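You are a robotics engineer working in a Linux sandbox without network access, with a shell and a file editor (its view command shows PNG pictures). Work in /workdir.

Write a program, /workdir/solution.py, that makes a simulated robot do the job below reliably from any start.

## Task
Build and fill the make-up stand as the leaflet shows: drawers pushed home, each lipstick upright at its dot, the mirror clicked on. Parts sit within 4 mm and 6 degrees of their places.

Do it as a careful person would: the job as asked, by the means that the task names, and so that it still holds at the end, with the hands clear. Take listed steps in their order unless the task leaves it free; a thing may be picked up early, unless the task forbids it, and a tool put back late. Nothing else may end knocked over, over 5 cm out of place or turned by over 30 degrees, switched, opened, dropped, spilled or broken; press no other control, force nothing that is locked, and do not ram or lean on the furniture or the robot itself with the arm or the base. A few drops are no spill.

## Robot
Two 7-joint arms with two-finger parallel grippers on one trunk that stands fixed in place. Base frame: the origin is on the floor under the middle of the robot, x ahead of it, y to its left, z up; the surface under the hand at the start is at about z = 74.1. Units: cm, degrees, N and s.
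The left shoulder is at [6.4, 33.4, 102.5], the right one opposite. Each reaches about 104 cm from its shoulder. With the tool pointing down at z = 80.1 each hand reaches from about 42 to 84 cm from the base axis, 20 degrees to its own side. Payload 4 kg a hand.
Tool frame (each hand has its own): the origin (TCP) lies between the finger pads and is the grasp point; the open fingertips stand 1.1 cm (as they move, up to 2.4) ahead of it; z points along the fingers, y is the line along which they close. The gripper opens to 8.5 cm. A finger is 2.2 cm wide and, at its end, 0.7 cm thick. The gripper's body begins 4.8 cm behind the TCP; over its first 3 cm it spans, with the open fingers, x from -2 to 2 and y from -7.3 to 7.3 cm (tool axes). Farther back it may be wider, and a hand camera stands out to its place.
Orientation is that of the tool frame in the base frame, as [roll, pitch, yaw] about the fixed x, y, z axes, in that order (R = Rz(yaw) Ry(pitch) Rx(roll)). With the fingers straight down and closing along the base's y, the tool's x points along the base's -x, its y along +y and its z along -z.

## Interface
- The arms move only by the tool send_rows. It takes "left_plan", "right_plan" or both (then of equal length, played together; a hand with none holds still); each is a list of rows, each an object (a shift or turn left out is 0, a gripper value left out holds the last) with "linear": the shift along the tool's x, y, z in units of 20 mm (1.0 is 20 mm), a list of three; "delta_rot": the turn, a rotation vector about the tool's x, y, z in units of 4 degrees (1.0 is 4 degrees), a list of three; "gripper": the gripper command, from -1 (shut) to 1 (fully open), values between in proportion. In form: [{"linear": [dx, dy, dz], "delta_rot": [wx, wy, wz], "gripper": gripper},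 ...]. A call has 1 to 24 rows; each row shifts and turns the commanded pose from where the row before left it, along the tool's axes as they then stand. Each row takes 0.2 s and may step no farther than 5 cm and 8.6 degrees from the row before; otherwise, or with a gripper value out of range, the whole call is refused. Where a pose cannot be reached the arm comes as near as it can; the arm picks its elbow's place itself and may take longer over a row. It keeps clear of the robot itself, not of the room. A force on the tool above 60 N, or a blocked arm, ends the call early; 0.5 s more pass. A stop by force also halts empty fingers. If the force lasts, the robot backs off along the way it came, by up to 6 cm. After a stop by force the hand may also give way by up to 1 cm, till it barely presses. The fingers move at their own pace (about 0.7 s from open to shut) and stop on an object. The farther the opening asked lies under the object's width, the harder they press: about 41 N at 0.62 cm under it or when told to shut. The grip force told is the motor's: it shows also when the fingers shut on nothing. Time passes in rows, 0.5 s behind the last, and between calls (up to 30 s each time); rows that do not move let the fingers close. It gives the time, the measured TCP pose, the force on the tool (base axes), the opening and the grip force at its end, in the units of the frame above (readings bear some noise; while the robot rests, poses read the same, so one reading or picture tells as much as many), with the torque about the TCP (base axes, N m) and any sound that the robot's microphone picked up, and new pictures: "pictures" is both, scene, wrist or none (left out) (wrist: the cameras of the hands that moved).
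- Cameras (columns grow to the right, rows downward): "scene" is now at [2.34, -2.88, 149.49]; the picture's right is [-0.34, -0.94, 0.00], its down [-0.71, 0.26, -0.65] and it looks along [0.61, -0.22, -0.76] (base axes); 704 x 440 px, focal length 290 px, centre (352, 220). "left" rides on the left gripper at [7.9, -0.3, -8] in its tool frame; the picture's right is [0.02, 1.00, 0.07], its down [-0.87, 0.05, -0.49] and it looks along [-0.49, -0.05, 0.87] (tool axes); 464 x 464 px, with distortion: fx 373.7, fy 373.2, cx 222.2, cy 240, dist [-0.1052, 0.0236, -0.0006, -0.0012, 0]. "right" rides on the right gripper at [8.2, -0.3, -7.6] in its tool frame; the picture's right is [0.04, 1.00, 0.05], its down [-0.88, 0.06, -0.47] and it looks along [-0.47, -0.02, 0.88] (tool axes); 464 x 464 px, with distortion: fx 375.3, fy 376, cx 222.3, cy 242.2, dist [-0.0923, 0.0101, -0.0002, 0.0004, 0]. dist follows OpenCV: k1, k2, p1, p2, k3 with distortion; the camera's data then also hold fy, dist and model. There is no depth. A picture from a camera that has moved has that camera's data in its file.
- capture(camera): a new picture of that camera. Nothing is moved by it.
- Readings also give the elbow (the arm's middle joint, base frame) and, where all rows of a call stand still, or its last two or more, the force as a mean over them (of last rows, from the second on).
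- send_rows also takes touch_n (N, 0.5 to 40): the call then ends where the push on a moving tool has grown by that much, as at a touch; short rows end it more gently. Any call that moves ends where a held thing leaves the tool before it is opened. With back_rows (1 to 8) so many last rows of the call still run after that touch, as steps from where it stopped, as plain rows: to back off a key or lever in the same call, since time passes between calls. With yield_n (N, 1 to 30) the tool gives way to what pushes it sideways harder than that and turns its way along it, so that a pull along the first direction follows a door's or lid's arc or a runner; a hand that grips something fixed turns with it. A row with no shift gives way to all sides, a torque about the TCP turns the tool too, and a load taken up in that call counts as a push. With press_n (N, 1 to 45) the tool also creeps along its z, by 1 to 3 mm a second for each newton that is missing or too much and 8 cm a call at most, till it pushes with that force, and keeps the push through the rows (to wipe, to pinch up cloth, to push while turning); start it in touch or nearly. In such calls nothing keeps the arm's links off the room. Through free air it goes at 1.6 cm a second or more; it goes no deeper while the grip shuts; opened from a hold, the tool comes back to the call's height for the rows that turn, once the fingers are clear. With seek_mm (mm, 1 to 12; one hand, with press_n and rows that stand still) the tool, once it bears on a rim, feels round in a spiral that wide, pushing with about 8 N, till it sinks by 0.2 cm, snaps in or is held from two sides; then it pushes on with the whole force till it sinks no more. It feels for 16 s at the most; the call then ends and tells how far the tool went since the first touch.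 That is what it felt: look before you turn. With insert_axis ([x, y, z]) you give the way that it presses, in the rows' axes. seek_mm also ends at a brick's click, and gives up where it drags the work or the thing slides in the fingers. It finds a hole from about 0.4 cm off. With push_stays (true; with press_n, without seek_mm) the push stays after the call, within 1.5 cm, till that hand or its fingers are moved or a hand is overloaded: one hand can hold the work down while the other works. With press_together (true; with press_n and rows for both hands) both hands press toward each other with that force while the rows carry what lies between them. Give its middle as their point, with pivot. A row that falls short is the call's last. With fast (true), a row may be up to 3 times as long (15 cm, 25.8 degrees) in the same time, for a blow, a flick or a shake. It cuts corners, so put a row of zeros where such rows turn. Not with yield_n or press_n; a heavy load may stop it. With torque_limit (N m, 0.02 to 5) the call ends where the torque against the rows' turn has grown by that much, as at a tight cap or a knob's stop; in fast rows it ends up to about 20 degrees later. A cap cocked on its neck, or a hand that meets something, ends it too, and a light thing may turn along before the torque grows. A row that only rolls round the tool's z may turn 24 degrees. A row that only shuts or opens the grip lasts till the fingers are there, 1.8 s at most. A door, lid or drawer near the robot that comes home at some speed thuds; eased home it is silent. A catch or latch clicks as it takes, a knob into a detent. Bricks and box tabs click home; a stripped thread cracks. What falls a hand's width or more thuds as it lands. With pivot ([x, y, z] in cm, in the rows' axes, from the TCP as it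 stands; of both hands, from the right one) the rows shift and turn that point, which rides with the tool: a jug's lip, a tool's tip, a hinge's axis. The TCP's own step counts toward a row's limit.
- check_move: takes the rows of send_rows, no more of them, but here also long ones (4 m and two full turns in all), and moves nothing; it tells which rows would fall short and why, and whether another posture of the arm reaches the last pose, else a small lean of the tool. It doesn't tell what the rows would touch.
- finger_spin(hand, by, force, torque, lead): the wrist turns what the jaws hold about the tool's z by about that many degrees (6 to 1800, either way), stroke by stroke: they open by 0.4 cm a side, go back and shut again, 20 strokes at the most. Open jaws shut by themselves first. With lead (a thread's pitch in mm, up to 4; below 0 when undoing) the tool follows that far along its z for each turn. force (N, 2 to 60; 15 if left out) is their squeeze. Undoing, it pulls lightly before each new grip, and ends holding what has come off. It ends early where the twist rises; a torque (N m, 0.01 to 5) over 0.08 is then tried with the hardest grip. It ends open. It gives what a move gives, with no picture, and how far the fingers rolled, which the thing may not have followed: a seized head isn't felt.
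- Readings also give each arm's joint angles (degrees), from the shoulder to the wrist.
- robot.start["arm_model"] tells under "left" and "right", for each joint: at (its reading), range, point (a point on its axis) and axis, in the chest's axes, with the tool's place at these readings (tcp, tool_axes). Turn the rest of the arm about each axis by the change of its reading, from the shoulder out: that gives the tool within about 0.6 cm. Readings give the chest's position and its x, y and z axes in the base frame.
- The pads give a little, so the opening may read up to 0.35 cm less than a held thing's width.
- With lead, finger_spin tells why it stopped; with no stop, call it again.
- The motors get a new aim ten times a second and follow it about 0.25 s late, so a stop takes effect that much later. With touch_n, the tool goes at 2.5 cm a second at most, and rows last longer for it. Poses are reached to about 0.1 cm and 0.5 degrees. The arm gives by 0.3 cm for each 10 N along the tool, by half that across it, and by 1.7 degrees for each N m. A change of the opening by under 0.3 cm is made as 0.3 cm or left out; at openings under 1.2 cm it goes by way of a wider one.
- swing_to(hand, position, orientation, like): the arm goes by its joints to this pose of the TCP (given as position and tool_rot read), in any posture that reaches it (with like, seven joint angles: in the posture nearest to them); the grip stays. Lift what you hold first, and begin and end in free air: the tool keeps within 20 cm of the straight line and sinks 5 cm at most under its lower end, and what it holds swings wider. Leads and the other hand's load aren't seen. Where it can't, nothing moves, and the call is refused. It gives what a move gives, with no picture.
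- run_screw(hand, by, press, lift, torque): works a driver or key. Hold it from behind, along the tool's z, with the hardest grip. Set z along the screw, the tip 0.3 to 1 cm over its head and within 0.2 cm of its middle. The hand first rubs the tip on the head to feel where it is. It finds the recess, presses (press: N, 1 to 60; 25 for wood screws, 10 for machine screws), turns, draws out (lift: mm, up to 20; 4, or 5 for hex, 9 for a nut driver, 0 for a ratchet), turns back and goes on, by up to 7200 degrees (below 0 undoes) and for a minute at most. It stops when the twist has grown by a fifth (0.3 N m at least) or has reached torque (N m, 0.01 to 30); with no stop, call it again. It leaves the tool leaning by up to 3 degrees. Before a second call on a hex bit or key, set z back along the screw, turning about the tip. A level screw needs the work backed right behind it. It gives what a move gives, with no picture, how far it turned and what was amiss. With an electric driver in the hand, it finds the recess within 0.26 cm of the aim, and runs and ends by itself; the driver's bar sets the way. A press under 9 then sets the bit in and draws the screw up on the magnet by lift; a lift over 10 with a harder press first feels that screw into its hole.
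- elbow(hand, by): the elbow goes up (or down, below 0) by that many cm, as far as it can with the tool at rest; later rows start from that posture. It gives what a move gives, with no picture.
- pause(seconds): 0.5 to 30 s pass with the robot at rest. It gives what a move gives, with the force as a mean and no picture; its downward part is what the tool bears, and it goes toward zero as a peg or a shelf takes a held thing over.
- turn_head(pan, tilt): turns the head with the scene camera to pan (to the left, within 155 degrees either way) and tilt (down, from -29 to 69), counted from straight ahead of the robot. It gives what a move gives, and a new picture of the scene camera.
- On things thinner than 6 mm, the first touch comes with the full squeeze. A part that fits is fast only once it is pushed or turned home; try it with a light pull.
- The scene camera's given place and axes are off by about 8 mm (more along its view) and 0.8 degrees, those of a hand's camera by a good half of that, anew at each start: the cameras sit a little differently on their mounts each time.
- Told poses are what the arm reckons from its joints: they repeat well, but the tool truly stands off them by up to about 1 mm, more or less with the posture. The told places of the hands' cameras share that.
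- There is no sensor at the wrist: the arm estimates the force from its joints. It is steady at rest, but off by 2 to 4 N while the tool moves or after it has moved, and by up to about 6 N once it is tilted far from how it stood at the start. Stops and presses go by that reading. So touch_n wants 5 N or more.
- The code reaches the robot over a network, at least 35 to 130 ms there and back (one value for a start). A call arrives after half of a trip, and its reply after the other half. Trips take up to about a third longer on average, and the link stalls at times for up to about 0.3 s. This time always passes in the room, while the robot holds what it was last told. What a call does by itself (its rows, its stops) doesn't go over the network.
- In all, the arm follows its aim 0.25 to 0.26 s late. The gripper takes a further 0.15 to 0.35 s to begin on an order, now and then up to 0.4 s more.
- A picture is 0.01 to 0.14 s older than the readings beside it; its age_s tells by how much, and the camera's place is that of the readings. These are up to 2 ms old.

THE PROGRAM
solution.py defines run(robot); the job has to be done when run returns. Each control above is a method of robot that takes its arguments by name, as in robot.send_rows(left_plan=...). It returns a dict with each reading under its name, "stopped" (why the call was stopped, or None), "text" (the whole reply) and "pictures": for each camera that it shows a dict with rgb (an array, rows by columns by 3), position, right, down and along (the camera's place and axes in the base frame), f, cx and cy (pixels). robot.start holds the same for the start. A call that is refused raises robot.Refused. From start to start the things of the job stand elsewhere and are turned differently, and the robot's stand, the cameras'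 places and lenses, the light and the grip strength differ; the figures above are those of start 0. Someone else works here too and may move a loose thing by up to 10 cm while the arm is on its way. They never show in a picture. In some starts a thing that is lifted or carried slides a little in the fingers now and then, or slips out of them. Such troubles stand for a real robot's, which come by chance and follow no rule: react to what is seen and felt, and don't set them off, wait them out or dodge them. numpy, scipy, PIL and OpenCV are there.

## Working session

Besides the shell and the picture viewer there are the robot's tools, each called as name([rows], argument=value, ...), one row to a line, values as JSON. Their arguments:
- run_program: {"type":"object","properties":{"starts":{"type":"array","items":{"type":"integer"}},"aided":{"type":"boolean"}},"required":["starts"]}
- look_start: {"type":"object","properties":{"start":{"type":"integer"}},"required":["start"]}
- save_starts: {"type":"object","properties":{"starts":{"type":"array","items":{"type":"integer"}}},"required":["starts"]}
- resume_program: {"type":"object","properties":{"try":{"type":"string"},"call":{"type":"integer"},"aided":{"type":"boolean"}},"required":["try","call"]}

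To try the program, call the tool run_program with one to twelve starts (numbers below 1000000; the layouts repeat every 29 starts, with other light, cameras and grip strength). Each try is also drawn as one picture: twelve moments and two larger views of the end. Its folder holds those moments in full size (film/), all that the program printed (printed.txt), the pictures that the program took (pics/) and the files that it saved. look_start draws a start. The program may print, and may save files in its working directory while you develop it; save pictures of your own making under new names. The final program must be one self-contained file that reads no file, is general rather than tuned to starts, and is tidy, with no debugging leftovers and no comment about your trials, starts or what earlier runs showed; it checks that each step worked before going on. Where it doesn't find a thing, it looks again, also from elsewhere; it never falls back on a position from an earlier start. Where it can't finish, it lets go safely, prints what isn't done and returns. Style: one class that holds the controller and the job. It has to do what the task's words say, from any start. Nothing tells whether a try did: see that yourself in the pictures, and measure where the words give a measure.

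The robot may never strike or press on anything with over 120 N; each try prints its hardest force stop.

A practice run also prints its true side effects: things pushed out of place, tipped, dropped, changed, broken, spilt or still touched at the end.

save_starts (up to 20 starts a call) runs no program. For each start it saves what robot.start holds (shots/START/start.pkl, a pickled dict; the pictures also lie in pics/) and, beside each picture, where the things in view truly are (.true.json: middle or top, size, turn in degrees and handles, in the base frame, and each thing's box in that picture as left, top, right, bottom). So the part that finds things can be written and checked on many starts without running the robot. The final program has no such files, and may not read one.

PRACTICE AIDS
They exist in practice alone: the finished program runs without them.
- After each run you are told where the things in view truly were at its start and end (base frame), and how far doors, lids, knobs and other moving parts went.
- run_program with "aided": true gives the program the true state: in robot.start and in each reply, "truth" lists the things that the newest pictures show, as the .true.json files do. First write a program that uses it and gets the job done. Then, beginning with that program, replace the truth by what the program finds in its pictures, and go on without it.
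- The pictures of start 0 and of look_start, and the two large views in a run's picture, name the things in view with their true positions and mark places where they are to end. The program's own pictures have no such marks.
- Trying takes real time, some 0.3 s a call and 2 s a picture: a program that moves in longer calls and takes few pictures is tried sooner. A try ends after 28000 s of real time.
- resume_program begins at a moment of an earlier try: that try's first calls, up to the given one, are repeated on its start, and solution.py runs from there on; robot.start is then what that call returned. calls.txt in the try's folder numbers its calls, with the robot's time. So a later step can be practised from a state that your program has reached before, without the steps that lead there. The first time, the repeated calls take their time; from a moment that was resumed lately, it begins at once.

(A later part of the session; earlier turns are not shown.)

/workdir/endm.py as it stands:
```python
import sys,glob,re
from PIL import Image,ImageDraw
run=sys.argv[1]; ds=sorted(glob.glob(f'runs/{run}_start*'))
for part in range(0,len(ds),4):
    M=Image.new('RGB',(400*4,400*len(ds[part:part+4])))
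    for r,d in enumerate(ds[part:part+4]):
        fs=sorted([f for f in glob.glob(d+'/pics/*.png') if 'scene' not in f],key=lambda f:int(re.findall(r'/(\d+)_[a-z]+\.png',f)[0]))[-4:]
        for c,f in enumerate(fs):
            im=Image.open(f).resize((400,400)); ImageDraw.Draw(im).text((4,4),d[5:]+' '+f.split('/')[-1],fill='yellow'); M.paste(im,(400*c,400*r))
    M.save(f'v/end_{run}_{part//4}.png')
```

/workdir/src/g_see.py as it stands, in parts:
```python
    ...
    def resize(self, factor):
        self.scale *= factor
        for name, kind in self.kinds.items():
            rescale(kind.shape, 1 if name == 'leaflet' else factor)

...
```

View /workdir/v/end_076_0.png

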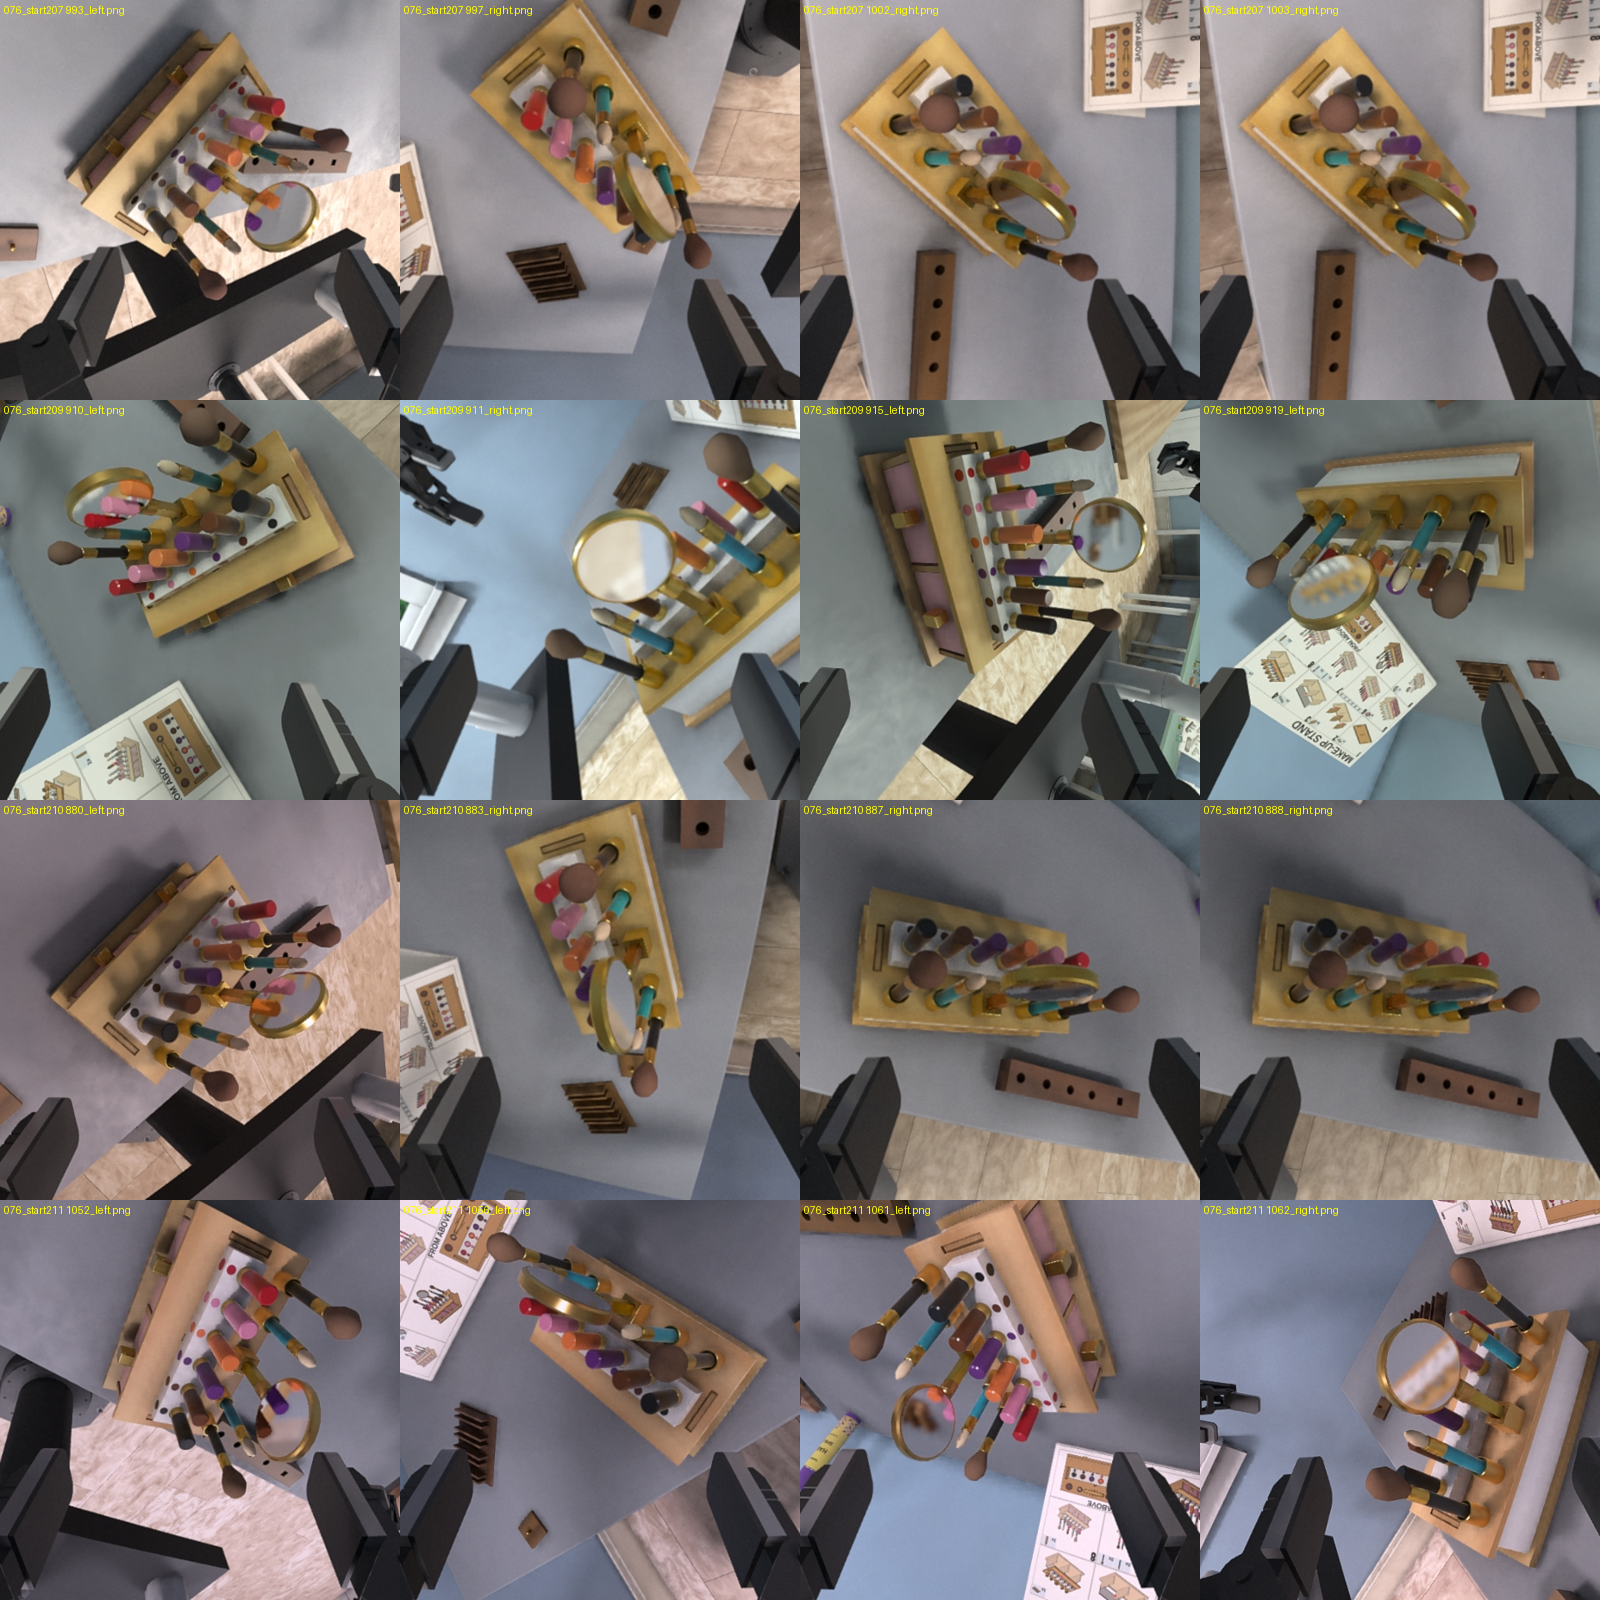

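View /workdir/v/end_076_1.png

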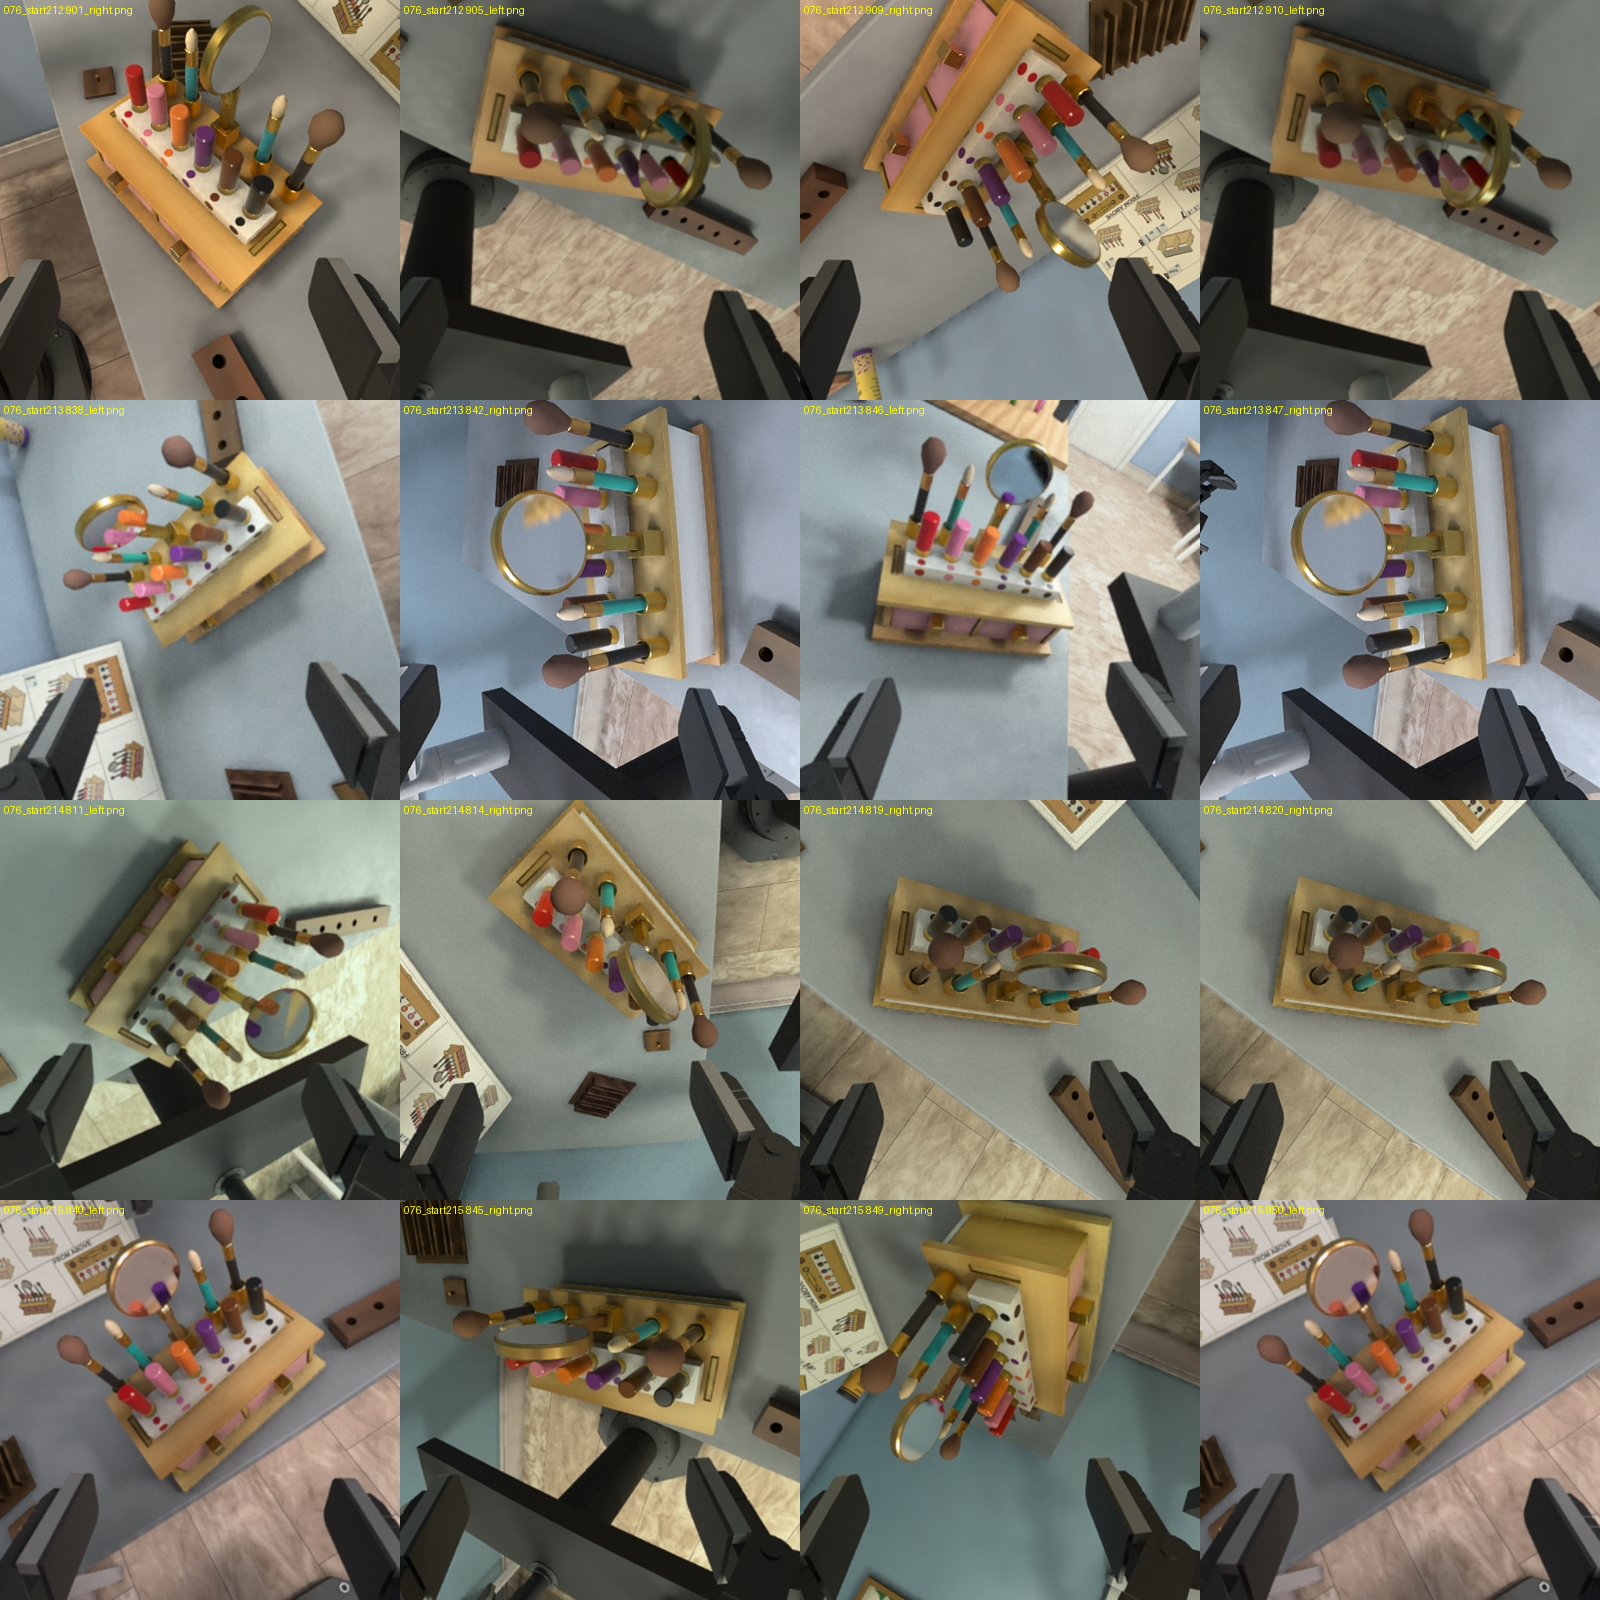

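run_program(starts=[216,217,218,219,220,221,222,223])

```text
start 216: the program ran to its end; ended at 1386 s after 831 calls; force stops 0; side effects: none; picture: runs/077_start216/film.png
truly, at the start (base frame, cm): make-up stand base middle [70.0, -14.4, 74.9], turned -31.0 degrees; upright panel middle [78.5, 27.6, 78.2], turned 86.0 degrees; upright panel middle [78.2, 23.6, 78.2], turned 86.0 degrees; upright panel middle [77.9, 19.7, 78.2], turned 86.0 degrees; white back panel middle [78.7, 31.6, 77.8], turned -4.0 degrees; pink drawer middle [70.5, 7.3, 76.9], turned 179.0 degrees; pink drawer middle [87.3, 7.9, 76.9], turned 171.0 degrees; top deck middle [70.4, -54.2, 76.0], turned 2.0 degrees; ruby lipstick middle [64.2, -28.9, 77.8], turned 3.0 degrees; rose lipstick middle [43.9, -44.8, 77.8], turned 18.0 degrees; coral lipstick middle [67.9, -32.3, 77.8], turned 80.0 degrees; plum lipstick middle [62.7, -22.8, 77.8], turned -175.0 degrees; cocoa lipstick middle [57.2, -40.0, 77.8], turned 135.0 degrees; onyx lipstick middle [72.7, -28.7, 77.8], turned -123.0 degrees; black powder brush middle [53.1, -28.0, 81.2], turned 151.0 degrees; teal shadow brush middle [52.7, -32.4, 80.4], turned -104.0 degrees
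truly, at the end (base frame, cm): make-up stand base middle [64.2, -2.8, 74.9], turned -75.0 degrees; upright panel middle [67.3, -14.1, 78.4], turned 105.0 degrees; upright panel middle [61.2, 8.5, 78.4], turned -75.0 degrees; white back panel middle [70.5, -1.2, 78.0], turned -75.0 degrees; pink drawer middle [62.0, 2.6, 78.3], turned -75.0 degrees; pink drawer middle [65.0, -8.7, 78.3], turned -75.0 degrees; top deck middle [64.6, -2.7, 83.2], turned -75.0 degrees; ruby lipstick middle [62.0, 5.8, 86.2], turned 33.0 degrees; rose lipstick middle [63.0, 2.4, 86.2], turned 32.0 degrees; coral lipstick middle [63.9, -1.0, 86.2], turned 79.0 degrees; plum lipstick middle [64.8, -4.6, 86.2], turned -146.0 degrees; cocoa lipstick middle [65.8, -7.9, 86.2], turned 90.0 degrees; onyx lipstick middle [66.7, -11.5, 86.2], turned -108.0 degrees; black powder brush middle [66.7, 8.1, 88.9], turned -180.0 degrees; teal shadow brush middle [67.8, 3.9, 88.1], turned 47.0 degrees; teal shadow brush middle [70.7, -6.8, 88.1], turned 70.0 degrees
The stand is built and filled.

start 217: the program ran to its end; ended at 1654 s after 976 calls; force stops 0; side effects: none; picture: runs/077_start217/film.png
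truly, at the start (base frame, cm): make-up stand base middle [56.1, 1.5, 74.1], turned -20.0 degrees; upright panel middle [70.4, 40.6, 77.5], turned 79.0 degrees; upright panel middle [70.7, 38.1, 77.5], turned 75.0 degrees; upright panel middle [68.8, 32.8, 77.5], turned 79.0 degrees; white back panel middle [71.2, 44.5, 77.1], turned -11.0 degrees; pink drawer middle [46.7, 23.6, 76.2], turned -97.0 degrees; pink drawer middle [71.3, 16.8, 76.2], turned -164.0 degrees; top deck middle [85.2, -15.5, 75.3], turned 123.0 degrees; ruby lipstick middle [60.4, -44.8, 77.0], turned -110.0 degrees; rose lipstick middle [62.5, -16.2, 77.0], turned -115.0 degrees; coral lipstick middle [44.7, -29.9, 77.0], turned 61.0 degrees; plum lipstick middle [61.5, -32.4, 77.0], turned -134.0 degrees; cocoa lipstick middle [57.2, -19.9, 77.0], turned 51.0 degrees; onyx lipstick middle [49.1, -18.6, 77.0], turned 126.0 degrees; black powder brush middle [42.1, -18.9, 80.5], turned 159.0 degrees; teal shadow brush middle [41.1, -23.3, 79.7], turned -134.0 degrees
truly, at the end (base frame, cm): make-up stand base middle [52.1, -2.6, 74.1], turned -95.0 degrees; upright panel middle [51.0, -14.3, 77.7], turned -95.0 degrees; upright panel middle [53.3, 9.1, 77.7], turned -96.0 degrees; white back panel middle [58.9, -3.2, 77.3], turned 85.0 degrees; pink drawer middle [51.9, 3.3, 77.6], turned -95.0 degrees; pink drawer middle [50.8, -8.4, 77.6], turned -95.0 degrees; top deck middle [52.6, -2.7, 82.5], turned -96.0 degrees; ruby lipstick middle [53.2, 6.3, 85.5], turned -55.0 degrees; rose lipstick middle [52.8, 2.7, 85.5], turned -60.0 degrees; coral lipstick middle [52.5, -0.9, 85.5], turned 144.0 degrees; plum lipstick middle [52.1, -4.5, 85.5], turned -110.0 degrees; cocoa lipstick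 middle [51.8, -8.0, 85.5], turned 44.0 degrees; onyx lipstick middle [51.5, -11.6, 85.5], turned -90.0 degrees; black powder brush middle [58.3, 6.7, 88.2], turned 64.0 degrees; teal shadow brush middle [57.9, 2.4, 87.4], turned -96.0 degrees; teal shadow brush middle [56.8, -8.6, 87.4], turned -116.0 degrees
Mishap: the upright is not where it was.
Mishap: the upright is not where it was.
Mishap: the stand is not where it was.
The stand is built and filled.

start 218: the program ran to its end; ended at 1290 s after 786 calls; force stops 0; side effects: none; picture: runs/077_start218/film.png
truly, at the start (base frame, cm): make-up stand base middle [64.8, -19.9, 74.3], turned -21.0 degrees; upright panel middle [78.5, 17.1, 77.5], turned 31.0 degrees; upright panel middle [75.3, 15.1, 77.5], turned 31.0 degrees; upright panel middle [72.1, 13.2, 77.5], turned 31.0 degrees; white back panel middle [81.5, 16.7, 77.1], turned 120.0 degrees; pink drawer middle [56.2, -0.9, 76.3], turned -115.0 degrees; pink drawer middle [83.1, -3.1, 76.3], turned -134.0 degrees; top deck middle [72.5, -59.1, 75.4], turned -85.0 degrees; ruby lipstick middle [53.3, -34.2, 77.0], turned 24.0 degrees; rose lipstick middle [52.8, -53.2, 77.0], turned 93.0 degrees; coral lipstick middle [60.6, -55.4, 77.0], turned 49.0 degrees; plum lipstick middle [51.3, -56.3, 77.0], turned -59.0 degrees; cocoa lipstick middle [49.0, -39.3, 77.0], turned -14.0 degrees; onyx lipstick middle [67.4, -40.2, 77.0], turned -20.0 degrees; black powder brush middle [41.1, -40.7, 80.3], turned -59.0 degrees; teal shadow brush middle [37.7, -58.9, 79.6], turned -154.0 degrees
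truly, at the end (base frame, cm): make-up stand base middle [61.8, -17.1, 74.3], turned 23.0 degrees; upright panel middle [72.0, -12.8, 77.7], turned 23.0 degrees; upright panel middle [61.8, -17.0, 77.7], turned 23.0 degrees; upright panel middle [51.7, -21.2, 77.7], turned 23.0 degrees; white back panel middle [59.5, -11.4, 77.3], turned -157.0 degrees; top deck middle [61.7, -16.7, 82.1], turned 22.0 degrees; ruby lipstick middle [54.0, -20.2, 84.9], turned 32.0 degrees; rose lipstick middle [57.2, -18.9, 84.9], turned 56.0 degrees; coral lipstick middle [60.3, -17.5, 84.9], turned 87.0 degrees; plum lipstick middle [63.4, -16.3, 84.9], turned -53.0 degrees; cocoa lipstick middle [66.4, -15.0, 84.9], turned 7.0 degrees; onyx lipstick middle [69.5, -13.8, 84.9], turned -29.0 degrees; black powder brush middle [51.4, -16.1, 87.4], turned -22.0 degrees; teal shadow brush middle [55.2, -14.6, 86.7], turned -119.0 degrees; teal shadow brush middle [64.8, -10.6, 86.7], turned 145.0 degrees; black powder brush middle [68.6, -9.0, 87.4], turned 122.0 degrees
The stand is built and filled.

start 219: the program ran to its end; ended at 1278 s after 774 calls; force stops 0; side effects: none; picture: runs/077_start219/film.png
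truly, at the start (base frame, cm): make-up stand base middle [61.3, -10.0, 74.3], turned 24.0 degrees; upright panel middle [56.5, 31.0, 77.6], turned 73.0 degrees; upright panel middle [55.3, 27.4, 77.6], turned 73.0 degrees; upright panel middle [54.2, 23.7, 77.6], turned 73.0 degrees; white back panel middle [57.6, 34.7, 77.2], turned 163.0 degrees; pink drawer middle [45.7, 12.0, 76.3], turned -92.0 degrees; pink drawer middle [66.2, 11.8, 76.3], turned -102.0 degrees; top deck middle [79.6, -43.3, 75.4], turned -168.0 degrees; ruby lipstick middle [63.7, -44.3, 77.1], turned -81.0 degrees; rose lipstick middle [41.8, -21.7, 77.1], turned 178.0 degrees; coral lipstick middle [43.7, -63.6, 77.1], turned 72.0 degrees; plum lipstick middle [49.0, -41.3, 77.1], turned 110.0 degrees; cocoa lipstick middle [58.4, -23.9, 77.1], turned -116.0 degrees; onyx lipstick middle [57.6, -33.7, 77.1], turned 171.0 degrees; black powder brush middle [41.8, -29.0, 80.5], turned -134.0 degrees; teal shadow brush middle [41.6, -33.4, 79.7], turned -7.0 degrees
truly, at the end (base frame, cm): make-up stand base middle [55.3, -7.5, 74.3], turned 23.0 degrees; upright panel middle [44.9, -11.8, 77.8], turned 23.0 degrees; upright panel middle [55.3, -7.5, 77.8], turned 23.0 degrees; upright panel middle [65.8, -3.0, 77.8], turned 23.0 degrees; white back panel middle [52.9, -1.7, 77.3], turned 23.0 degrees; top deck middle [55.2, -7.0, 82.3], turned 23.0 degrees; ruby lipstick middle [47.4, -10.7, 85.3], turned -44.0 degrees; rose lipstick middle [50.5, -9.4, 85.3], turned 140.0 degrees; coral lipstick middle [53.8, -8.0, 85.3], turned 140.0 degrees; plum lipstick middle [56.9, -6.7, 85.3], turned 149.0 degrees; cocoa lipstick middle [60.1, -5.4, 85.3], turned -124.0 degrees; onyx lipstick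 middle [63.3, -3.9, 85.3], turned -166.0 degrees; black powder brush middle [62.2, 1.0, 87.9], turned -142.0 degrees; teal shadow brush middle [58.3, -0.7, 87.1], turned 31.0 degrees; teal shadow brush middle [48.5, -4.9, 87.1], turned 45.0 degrees; black powder brush middle [44.6, -6.6, 87.9], turned -151.0 degrees
The stand is built and filled.

start 220: the program ran to its end; ended at 1570 s after 926 calls; force stops 0; side effects: none; picture: runs/077_start220/film.png
truly, at the start (base frame, cm): make-up stand base middle [64.3, -4.4, 75.3], turned -26.0 degrees; upright panel middle [77.5, 39.1, 78.5], turned 79.0 degrees; upright panel middle [75.8, 34.3, 78.5], turned 79.0 degrees; upright panel middle [75.1, 30.6, 78.5], turned 79.0 degrees; white back panel middle [77.3, 41.7, 78.1], turned 169.0 degrees; pink drawer middle [65.8, 19.3, 77.2], turned -108.0 degrees; pink drawer middle [80.7, 16.2, 77.2], turned -92.0 degrees; top deck middle [73.7, -38.3, 76.4], turned -87.0 degrees; ruby lipstick middle [63.9, -30.4, 78.0], turned -10.0 degrees; rose lipstick middle [58.1, -23.4, 78.0], turned 120.0 degrees; coral lipstick middle [54.1, -43.4, 78.0], turned -61.0 degrees; plum lipstick middle [54.6, -20.8, 78.0], turned -63.0 degrees; cocoa lipstick middle [71.2, -55.3, 78.0], turned 14.0 degrees; onyx lipstick middle [56.8, -48.1, 78.0], turned -124.0 degrees; black powder brush middle [43.0, -30.1, 81.3], turned -95.0 degrees; teal shadow brush middle [43.8, -34.3, 80.6], turned -109.0 degrees
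truly, at the end (base frame, cm): make-up stand base middle [58.2, -4.1, 75.3], turned -85.0 degrees; upright panel middle [59.2, -15.1, 78.7], turned 95.0 degrees; upright panel middle [57.4, 6.9, 78.7], turned -86.0 degrees; upright panel middle [58.3, -4.1, 78.7], turned 95.0 degrees; white back panel middle [64.4, -3.6, 78.2], turned 95.0 degrees; pink drawer middle [57.1, 1.4, 78.5], turned -85.0 degrees; pink drawer middle [58.0, -9.6, 78.5], turned -85.0 degrees; top deck middle [58.7, -4.0, 83.1], turned -85.0 degrees; ruby lipstick middle [57.8, 4.4, 86.0], turned 25.0 degrees; rose lipstick middle [58.1, 1.0, 86.0], turned 124.0 degrees; coral lipstick middle [58.3, -2.4, 86.0], turned -11.0 degrees; plum lipstick middle [58.6, -5.8, 86.0], turned -43.0 degrees; cocoa lipstick middle [58.9, -9.1, 86.0], turned -120.0 degrees; onyx lipstick middle [59.1, -12.5, 86.0], turned -74.0 degrees; black powder brush middle [62.5, 5.6, 88.5], turned -74.0 degrees; teal shadow brush middle [62.8, 1.6, 87.8], turned -75.0 degrees
Mishap: the fingers did not close on the deck.
Mishap: stopped in row 5 (right hand): the held thing left the tool.
The stand is built and filled.

start 221: the program ran to its end; ended at 1388 s after 799 calls; force stops 0; side effects: none; picture: runs/077_start221/film.png
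truly, at the start (base frame, cm): make-up stand base middle [71.5, 5.4, 74.7], turned 117.0 degrees; upright panel middle [64.3, 42.9, 78.0], turned 77.0 degrees; upright panel middle [63.4, 39.2, 78.0], turned 77.0 degrees; upright panel middle [62.6, 36.9, 78.0], turned 75.0 degrees; white back panel middle [65.2, 46.7, 77.6], turned -13.0 degrees; pink drawer middle [55.6, 23.8, 76.7], turned -103.0 degrees; pink drawer middle [74.8, 28.0, 76.7], turned -97.0 degrees; top deck middle [88.5, -18.2, 75.8], turned -136.0 degrees; ruby lipstick middle [61.4, -11.8, 77.5], turned -66.0 degrees; rose lipstick middle [72.8, -14.6, 77.5], turned 93.0 degrees; coral lipstick middle [78.5, -35.9, 77.5], turned -32.0 degrees; plum lipstick middle [64.7, -22.8, 77.5], turned -172.0 degrees; cocoa lipstick middle [73.4, -34.6, 77.5], turned -154.0 degrees; onyx lipstick middle [73.4, -27.8, 77.5], turned -88.0 degrees; black powder brush middle [58.7, -18.5, 80.9], turned -162.0 degrees; teal shadow brush middle [59.5, -37.8, 80.1], turned 124.0 degrees
truly, at the end (base frame, cm): make-up stand base middle [59.5, 5.1, 74.7], turned -92.0 degrees; upright panel middle [59.4, -6.3, 78.2], turned -91.0 degrees; upright panel middle [60.0, 16.5, 78.2], turned 88.0 degrees; upright panel middle [59.7, 5.1, 78.2], turned 89.0 degrees; white back panel middle [65.9, 4.9, 77.7], turned -92.0 degrees; pink drawer middle [59.0, 10.8, 78.0], turned -92.0 degrees; pink drawer middle [58.7, -0.5, 78.0], turned -92.0 degrees; top deck middle [60.1, 5.1, 82.8], turned -91.0 degrees; ruby lipstick middle [60.0, 13.8, 85.7], turned -53.0 degrees; rose lipstick middle [59.9, 10.3, 85.7], turned 136.0 degrees; coral lipstick middle [59.8, 6.8, 85.7], turned 41.0 degrees; plum lipstick middle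 [59.7, 3.4, 85.7], turned -156.0 degrees; cocoa lipstick middle [59.6, -0.1, 85.7], turned -125.0 degrees; onyx lipstick middle [59.5, -3.5, 85.7], turned -118.0 degrees; black powder brush middle [64.5, -4.6, 88.3], turned -18.0 degrees; teal shadow brush middle [64.6, -0.5, 87.5], turned 146.0 degrees
The stand is built and filled.

start 222: the program ran to its end; ended at 1413 s after 849 calls; force stops 0; side effects: none; picture: runs/077_start222/film.png
truly, at the start (base frame, cm): make-up stand base middle [64.2, -19.6, 74.5], turned -103.0 degrees; upright panel middle [72.7, 22.2, 77.7], turned 52.0 degrees; upright panel middle [70.2, 21.0, 77.7], turned 52.0 degrees; upright panel middle [67.9, 18.0, 77.7], turned 52.0 degrees; white back panel middle [75.0, 27.0, 77.3], turned 142.0 degrees; pink drawer middle [56.8, 7.7, 76.4], turned -19.0 degrees; pink drawer middle [74.7, 1.5, 76.4], turned -106.0 degrees; top deck middle [88.0, -40.4, 75.6], turned -159.0 degrees; rose lipstick middle [41.2, -55.8, 77.3], turned -19.0 degrees; coral lipstick middle [52.2, -23.1, 77.3], turned 127.0 degrees; plum lipstick middle [61.8, -41.8, 77.3], turned 28.0 degrees; cocoa lipstick middle [67.0, -42.2, 77.3], turned -169.0 degrees; onyx lipstick middle [54.0, -50.4, 77.3], turned -25.0 degrees; black powder brush middle [46.5, -27.4, 80.6], turned 113.0 degrees; teal shadow brush middle [44.6, -31.3, 79.8], turned -27.0 degrees; teal shadow brush middle [41.0, -39.1, 79.8], turned -31.0 degrees
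truly, at the end (base frame, cm): make-up stand base middle [61.5, -17.0, 74.5], turned -131.0 degrees; upright panel middle [61.6, -17.1, 77.9], turned 50.0 degrees; upright panel middle [54.2, -25.5, 77.9], turned 50.0 degrees; upright panel middle [69.0, -8.6, 77.9], turned 48.0 degrees; pink drawer middle [57.3, -20.8, 77.8], turned -131.0 degrees; pink drawer middle [64.7, -12.3, 77.8], turned -131.0 degrees; top deck middle [61.9, -17.3, 82.5], turned -131.0 degrees; ruby lipstick middle [67.3, -10.6, 85.4], turned 114.0 degrees; rose lipstick middle [65.1, -13.2, 85.4], turned 30.0 degrees; coral lipstick middle [62.9, -15.8, 85.4], turned 99.0 degrees; plum lipstick middle [60.5, -18.4, 85.4], turned 47.0 degrees; cocoa lipstick middle [58.3, -21.0, 85.4], turned -150.0 degrees; onyx lipstick middle [56.0, -23.6, 85.4], turned 9.0 degrees; black powder brush middle [71.6, -13.1, 87.9], turned -33.0 degrees; teal shadow brush middle [61.8, -24.3, 87.2], turned 7.0 degrees; teal shadow brush middle [68.9, -16.3, 87.2], turned -28.0 degrees
Mishap: the fingers met something on their way to the drawer.
The stand is built and filled.

start 223: the program ran to its end; ended at 3189 s after 1635 calls; force stops 0; side effects: none; picture: runs/077_start223/film.png
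truly, at the start (base frame, cm): make-up stand base middle [56.9, 1.9, 75.2], turned -152.0 degrees; upright panel middle [53.9, 44.8, 78.4], turned 119.0 degrees; upright panel middle [55.8, 41.6, 78.4], turned 119.0 degrees; upright panel middle [57.6, 38.3, 78.4], turned 119.0 degrees; white back panel middle [52.1, 48.1, 78.0], turned 29.0 degrees; pink drawer middle [46.4, 18.9, 77.2], turned -123.0 degrees; pink drawer middle [63.4, 22.3, 77.2], turned 95.0 degrees; top deck middle [82.2, -13.0, 76.3], turned 17.0 degrees; ruby lipstick middle [59.8, -13.9, 78.0], turned -53.0 degrees; rose lipstick middle [58.6, -19.8, 78.0], turned -61.0 degrees; coral lipstick middle [68.4, -51.2, 78.0], turned -146.0 degrees; plum lipstick middle [56.9, -34.7, 78.0], turned -58.0 degrees; cocoa lipstick middle [56.0, -12.4, 78.0], turned 167.0 degrees; onyx lipstick middle [74.7, -31.0, 78.0], turned -76.0 degrees; black powder brush middle [46.4, -17.4, 81.2], turned 127.0 degrees; teal shadow brush middle [50.8, -35.6, 80.5], turned -90.0 degrees
truly, at the end (base frame, cm): make-up stand base middle [56.9, 1.9, 75.2], turned -152.0 degrees; upright panel middle [56.9, 1.8, 78.6], turned 28.0 degrees; upright panel middle [66.7, 7.0, 78.6], turned 28.0 degrees; upright panel middle [47.1, -3.4, 78.6], turned 28.0 degrees; pink drawer middle [51.7, -0.1, 78.5], turned -152.0 degrees; pink drawer middle [61.4, 5.0, 78.5], turned -152.0 degrees; top deck middle [57.1, 1.5, 83.1], turned -152.0 degrees; ruby lipstick middle [64.4, 5.6, 85.9], turned 35.0 degrees; rose lipstick middle [61.5, 4.1, 85.9], turned -47.0 degrees; coral lipstick middle [58.4, 2.6, 85.9], turned 115.0 degrees; plum lipstick middle [55.4, 0.9, 85.9], turned -134.0 degrees; cocoa lipstick middle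 [52.5, -0.7, 85.9], turned 180.0 degrees; onyx lipstick middle [49.5, -2.2, 85.9], turned -3.0 degrees; black powder brush middle [67.5, 1.8, 88.5], turned 55.0 degrees; teal shadow brush middle [54.5, -5.0, 87.7], turned -31.0 degrees; teal shadow brush middle [63.9, -0.1, 87.7], turned 177.0 degrees
Mishap: stopped in row 6 (left hand): the held thing left the tool.
Mishap: stopped in row 6 (right hand): the held thing left the tool.
Mishap: the plum lipstick is nowhere to be seen.
Mishap: the plum lipstick is nowhere to be seen.
Mishap: the plum lipstick is nowhere to be seen.
Mishap: the plum lipstick is nowhere to be seen.
Mishap: the plum lipstick is nowhere to be seen.
Mishap: stopped in row 6 (right hand): the held thing left the tool.
Mishap: stopped in row 6 (right hand): the held thing left the tool.
The stand is built and filled.
```

```bash
cd /workdir && python endm.py 077 && python - <<'E'
from PIL import Image
for k in (0,1):
    Image.open(f'/workdir/v/end_077_{k}.png').resize((1280,1280)).save(f'/workdir/v/end_077_{k}s.png')
E
```

```text
(no output)
```

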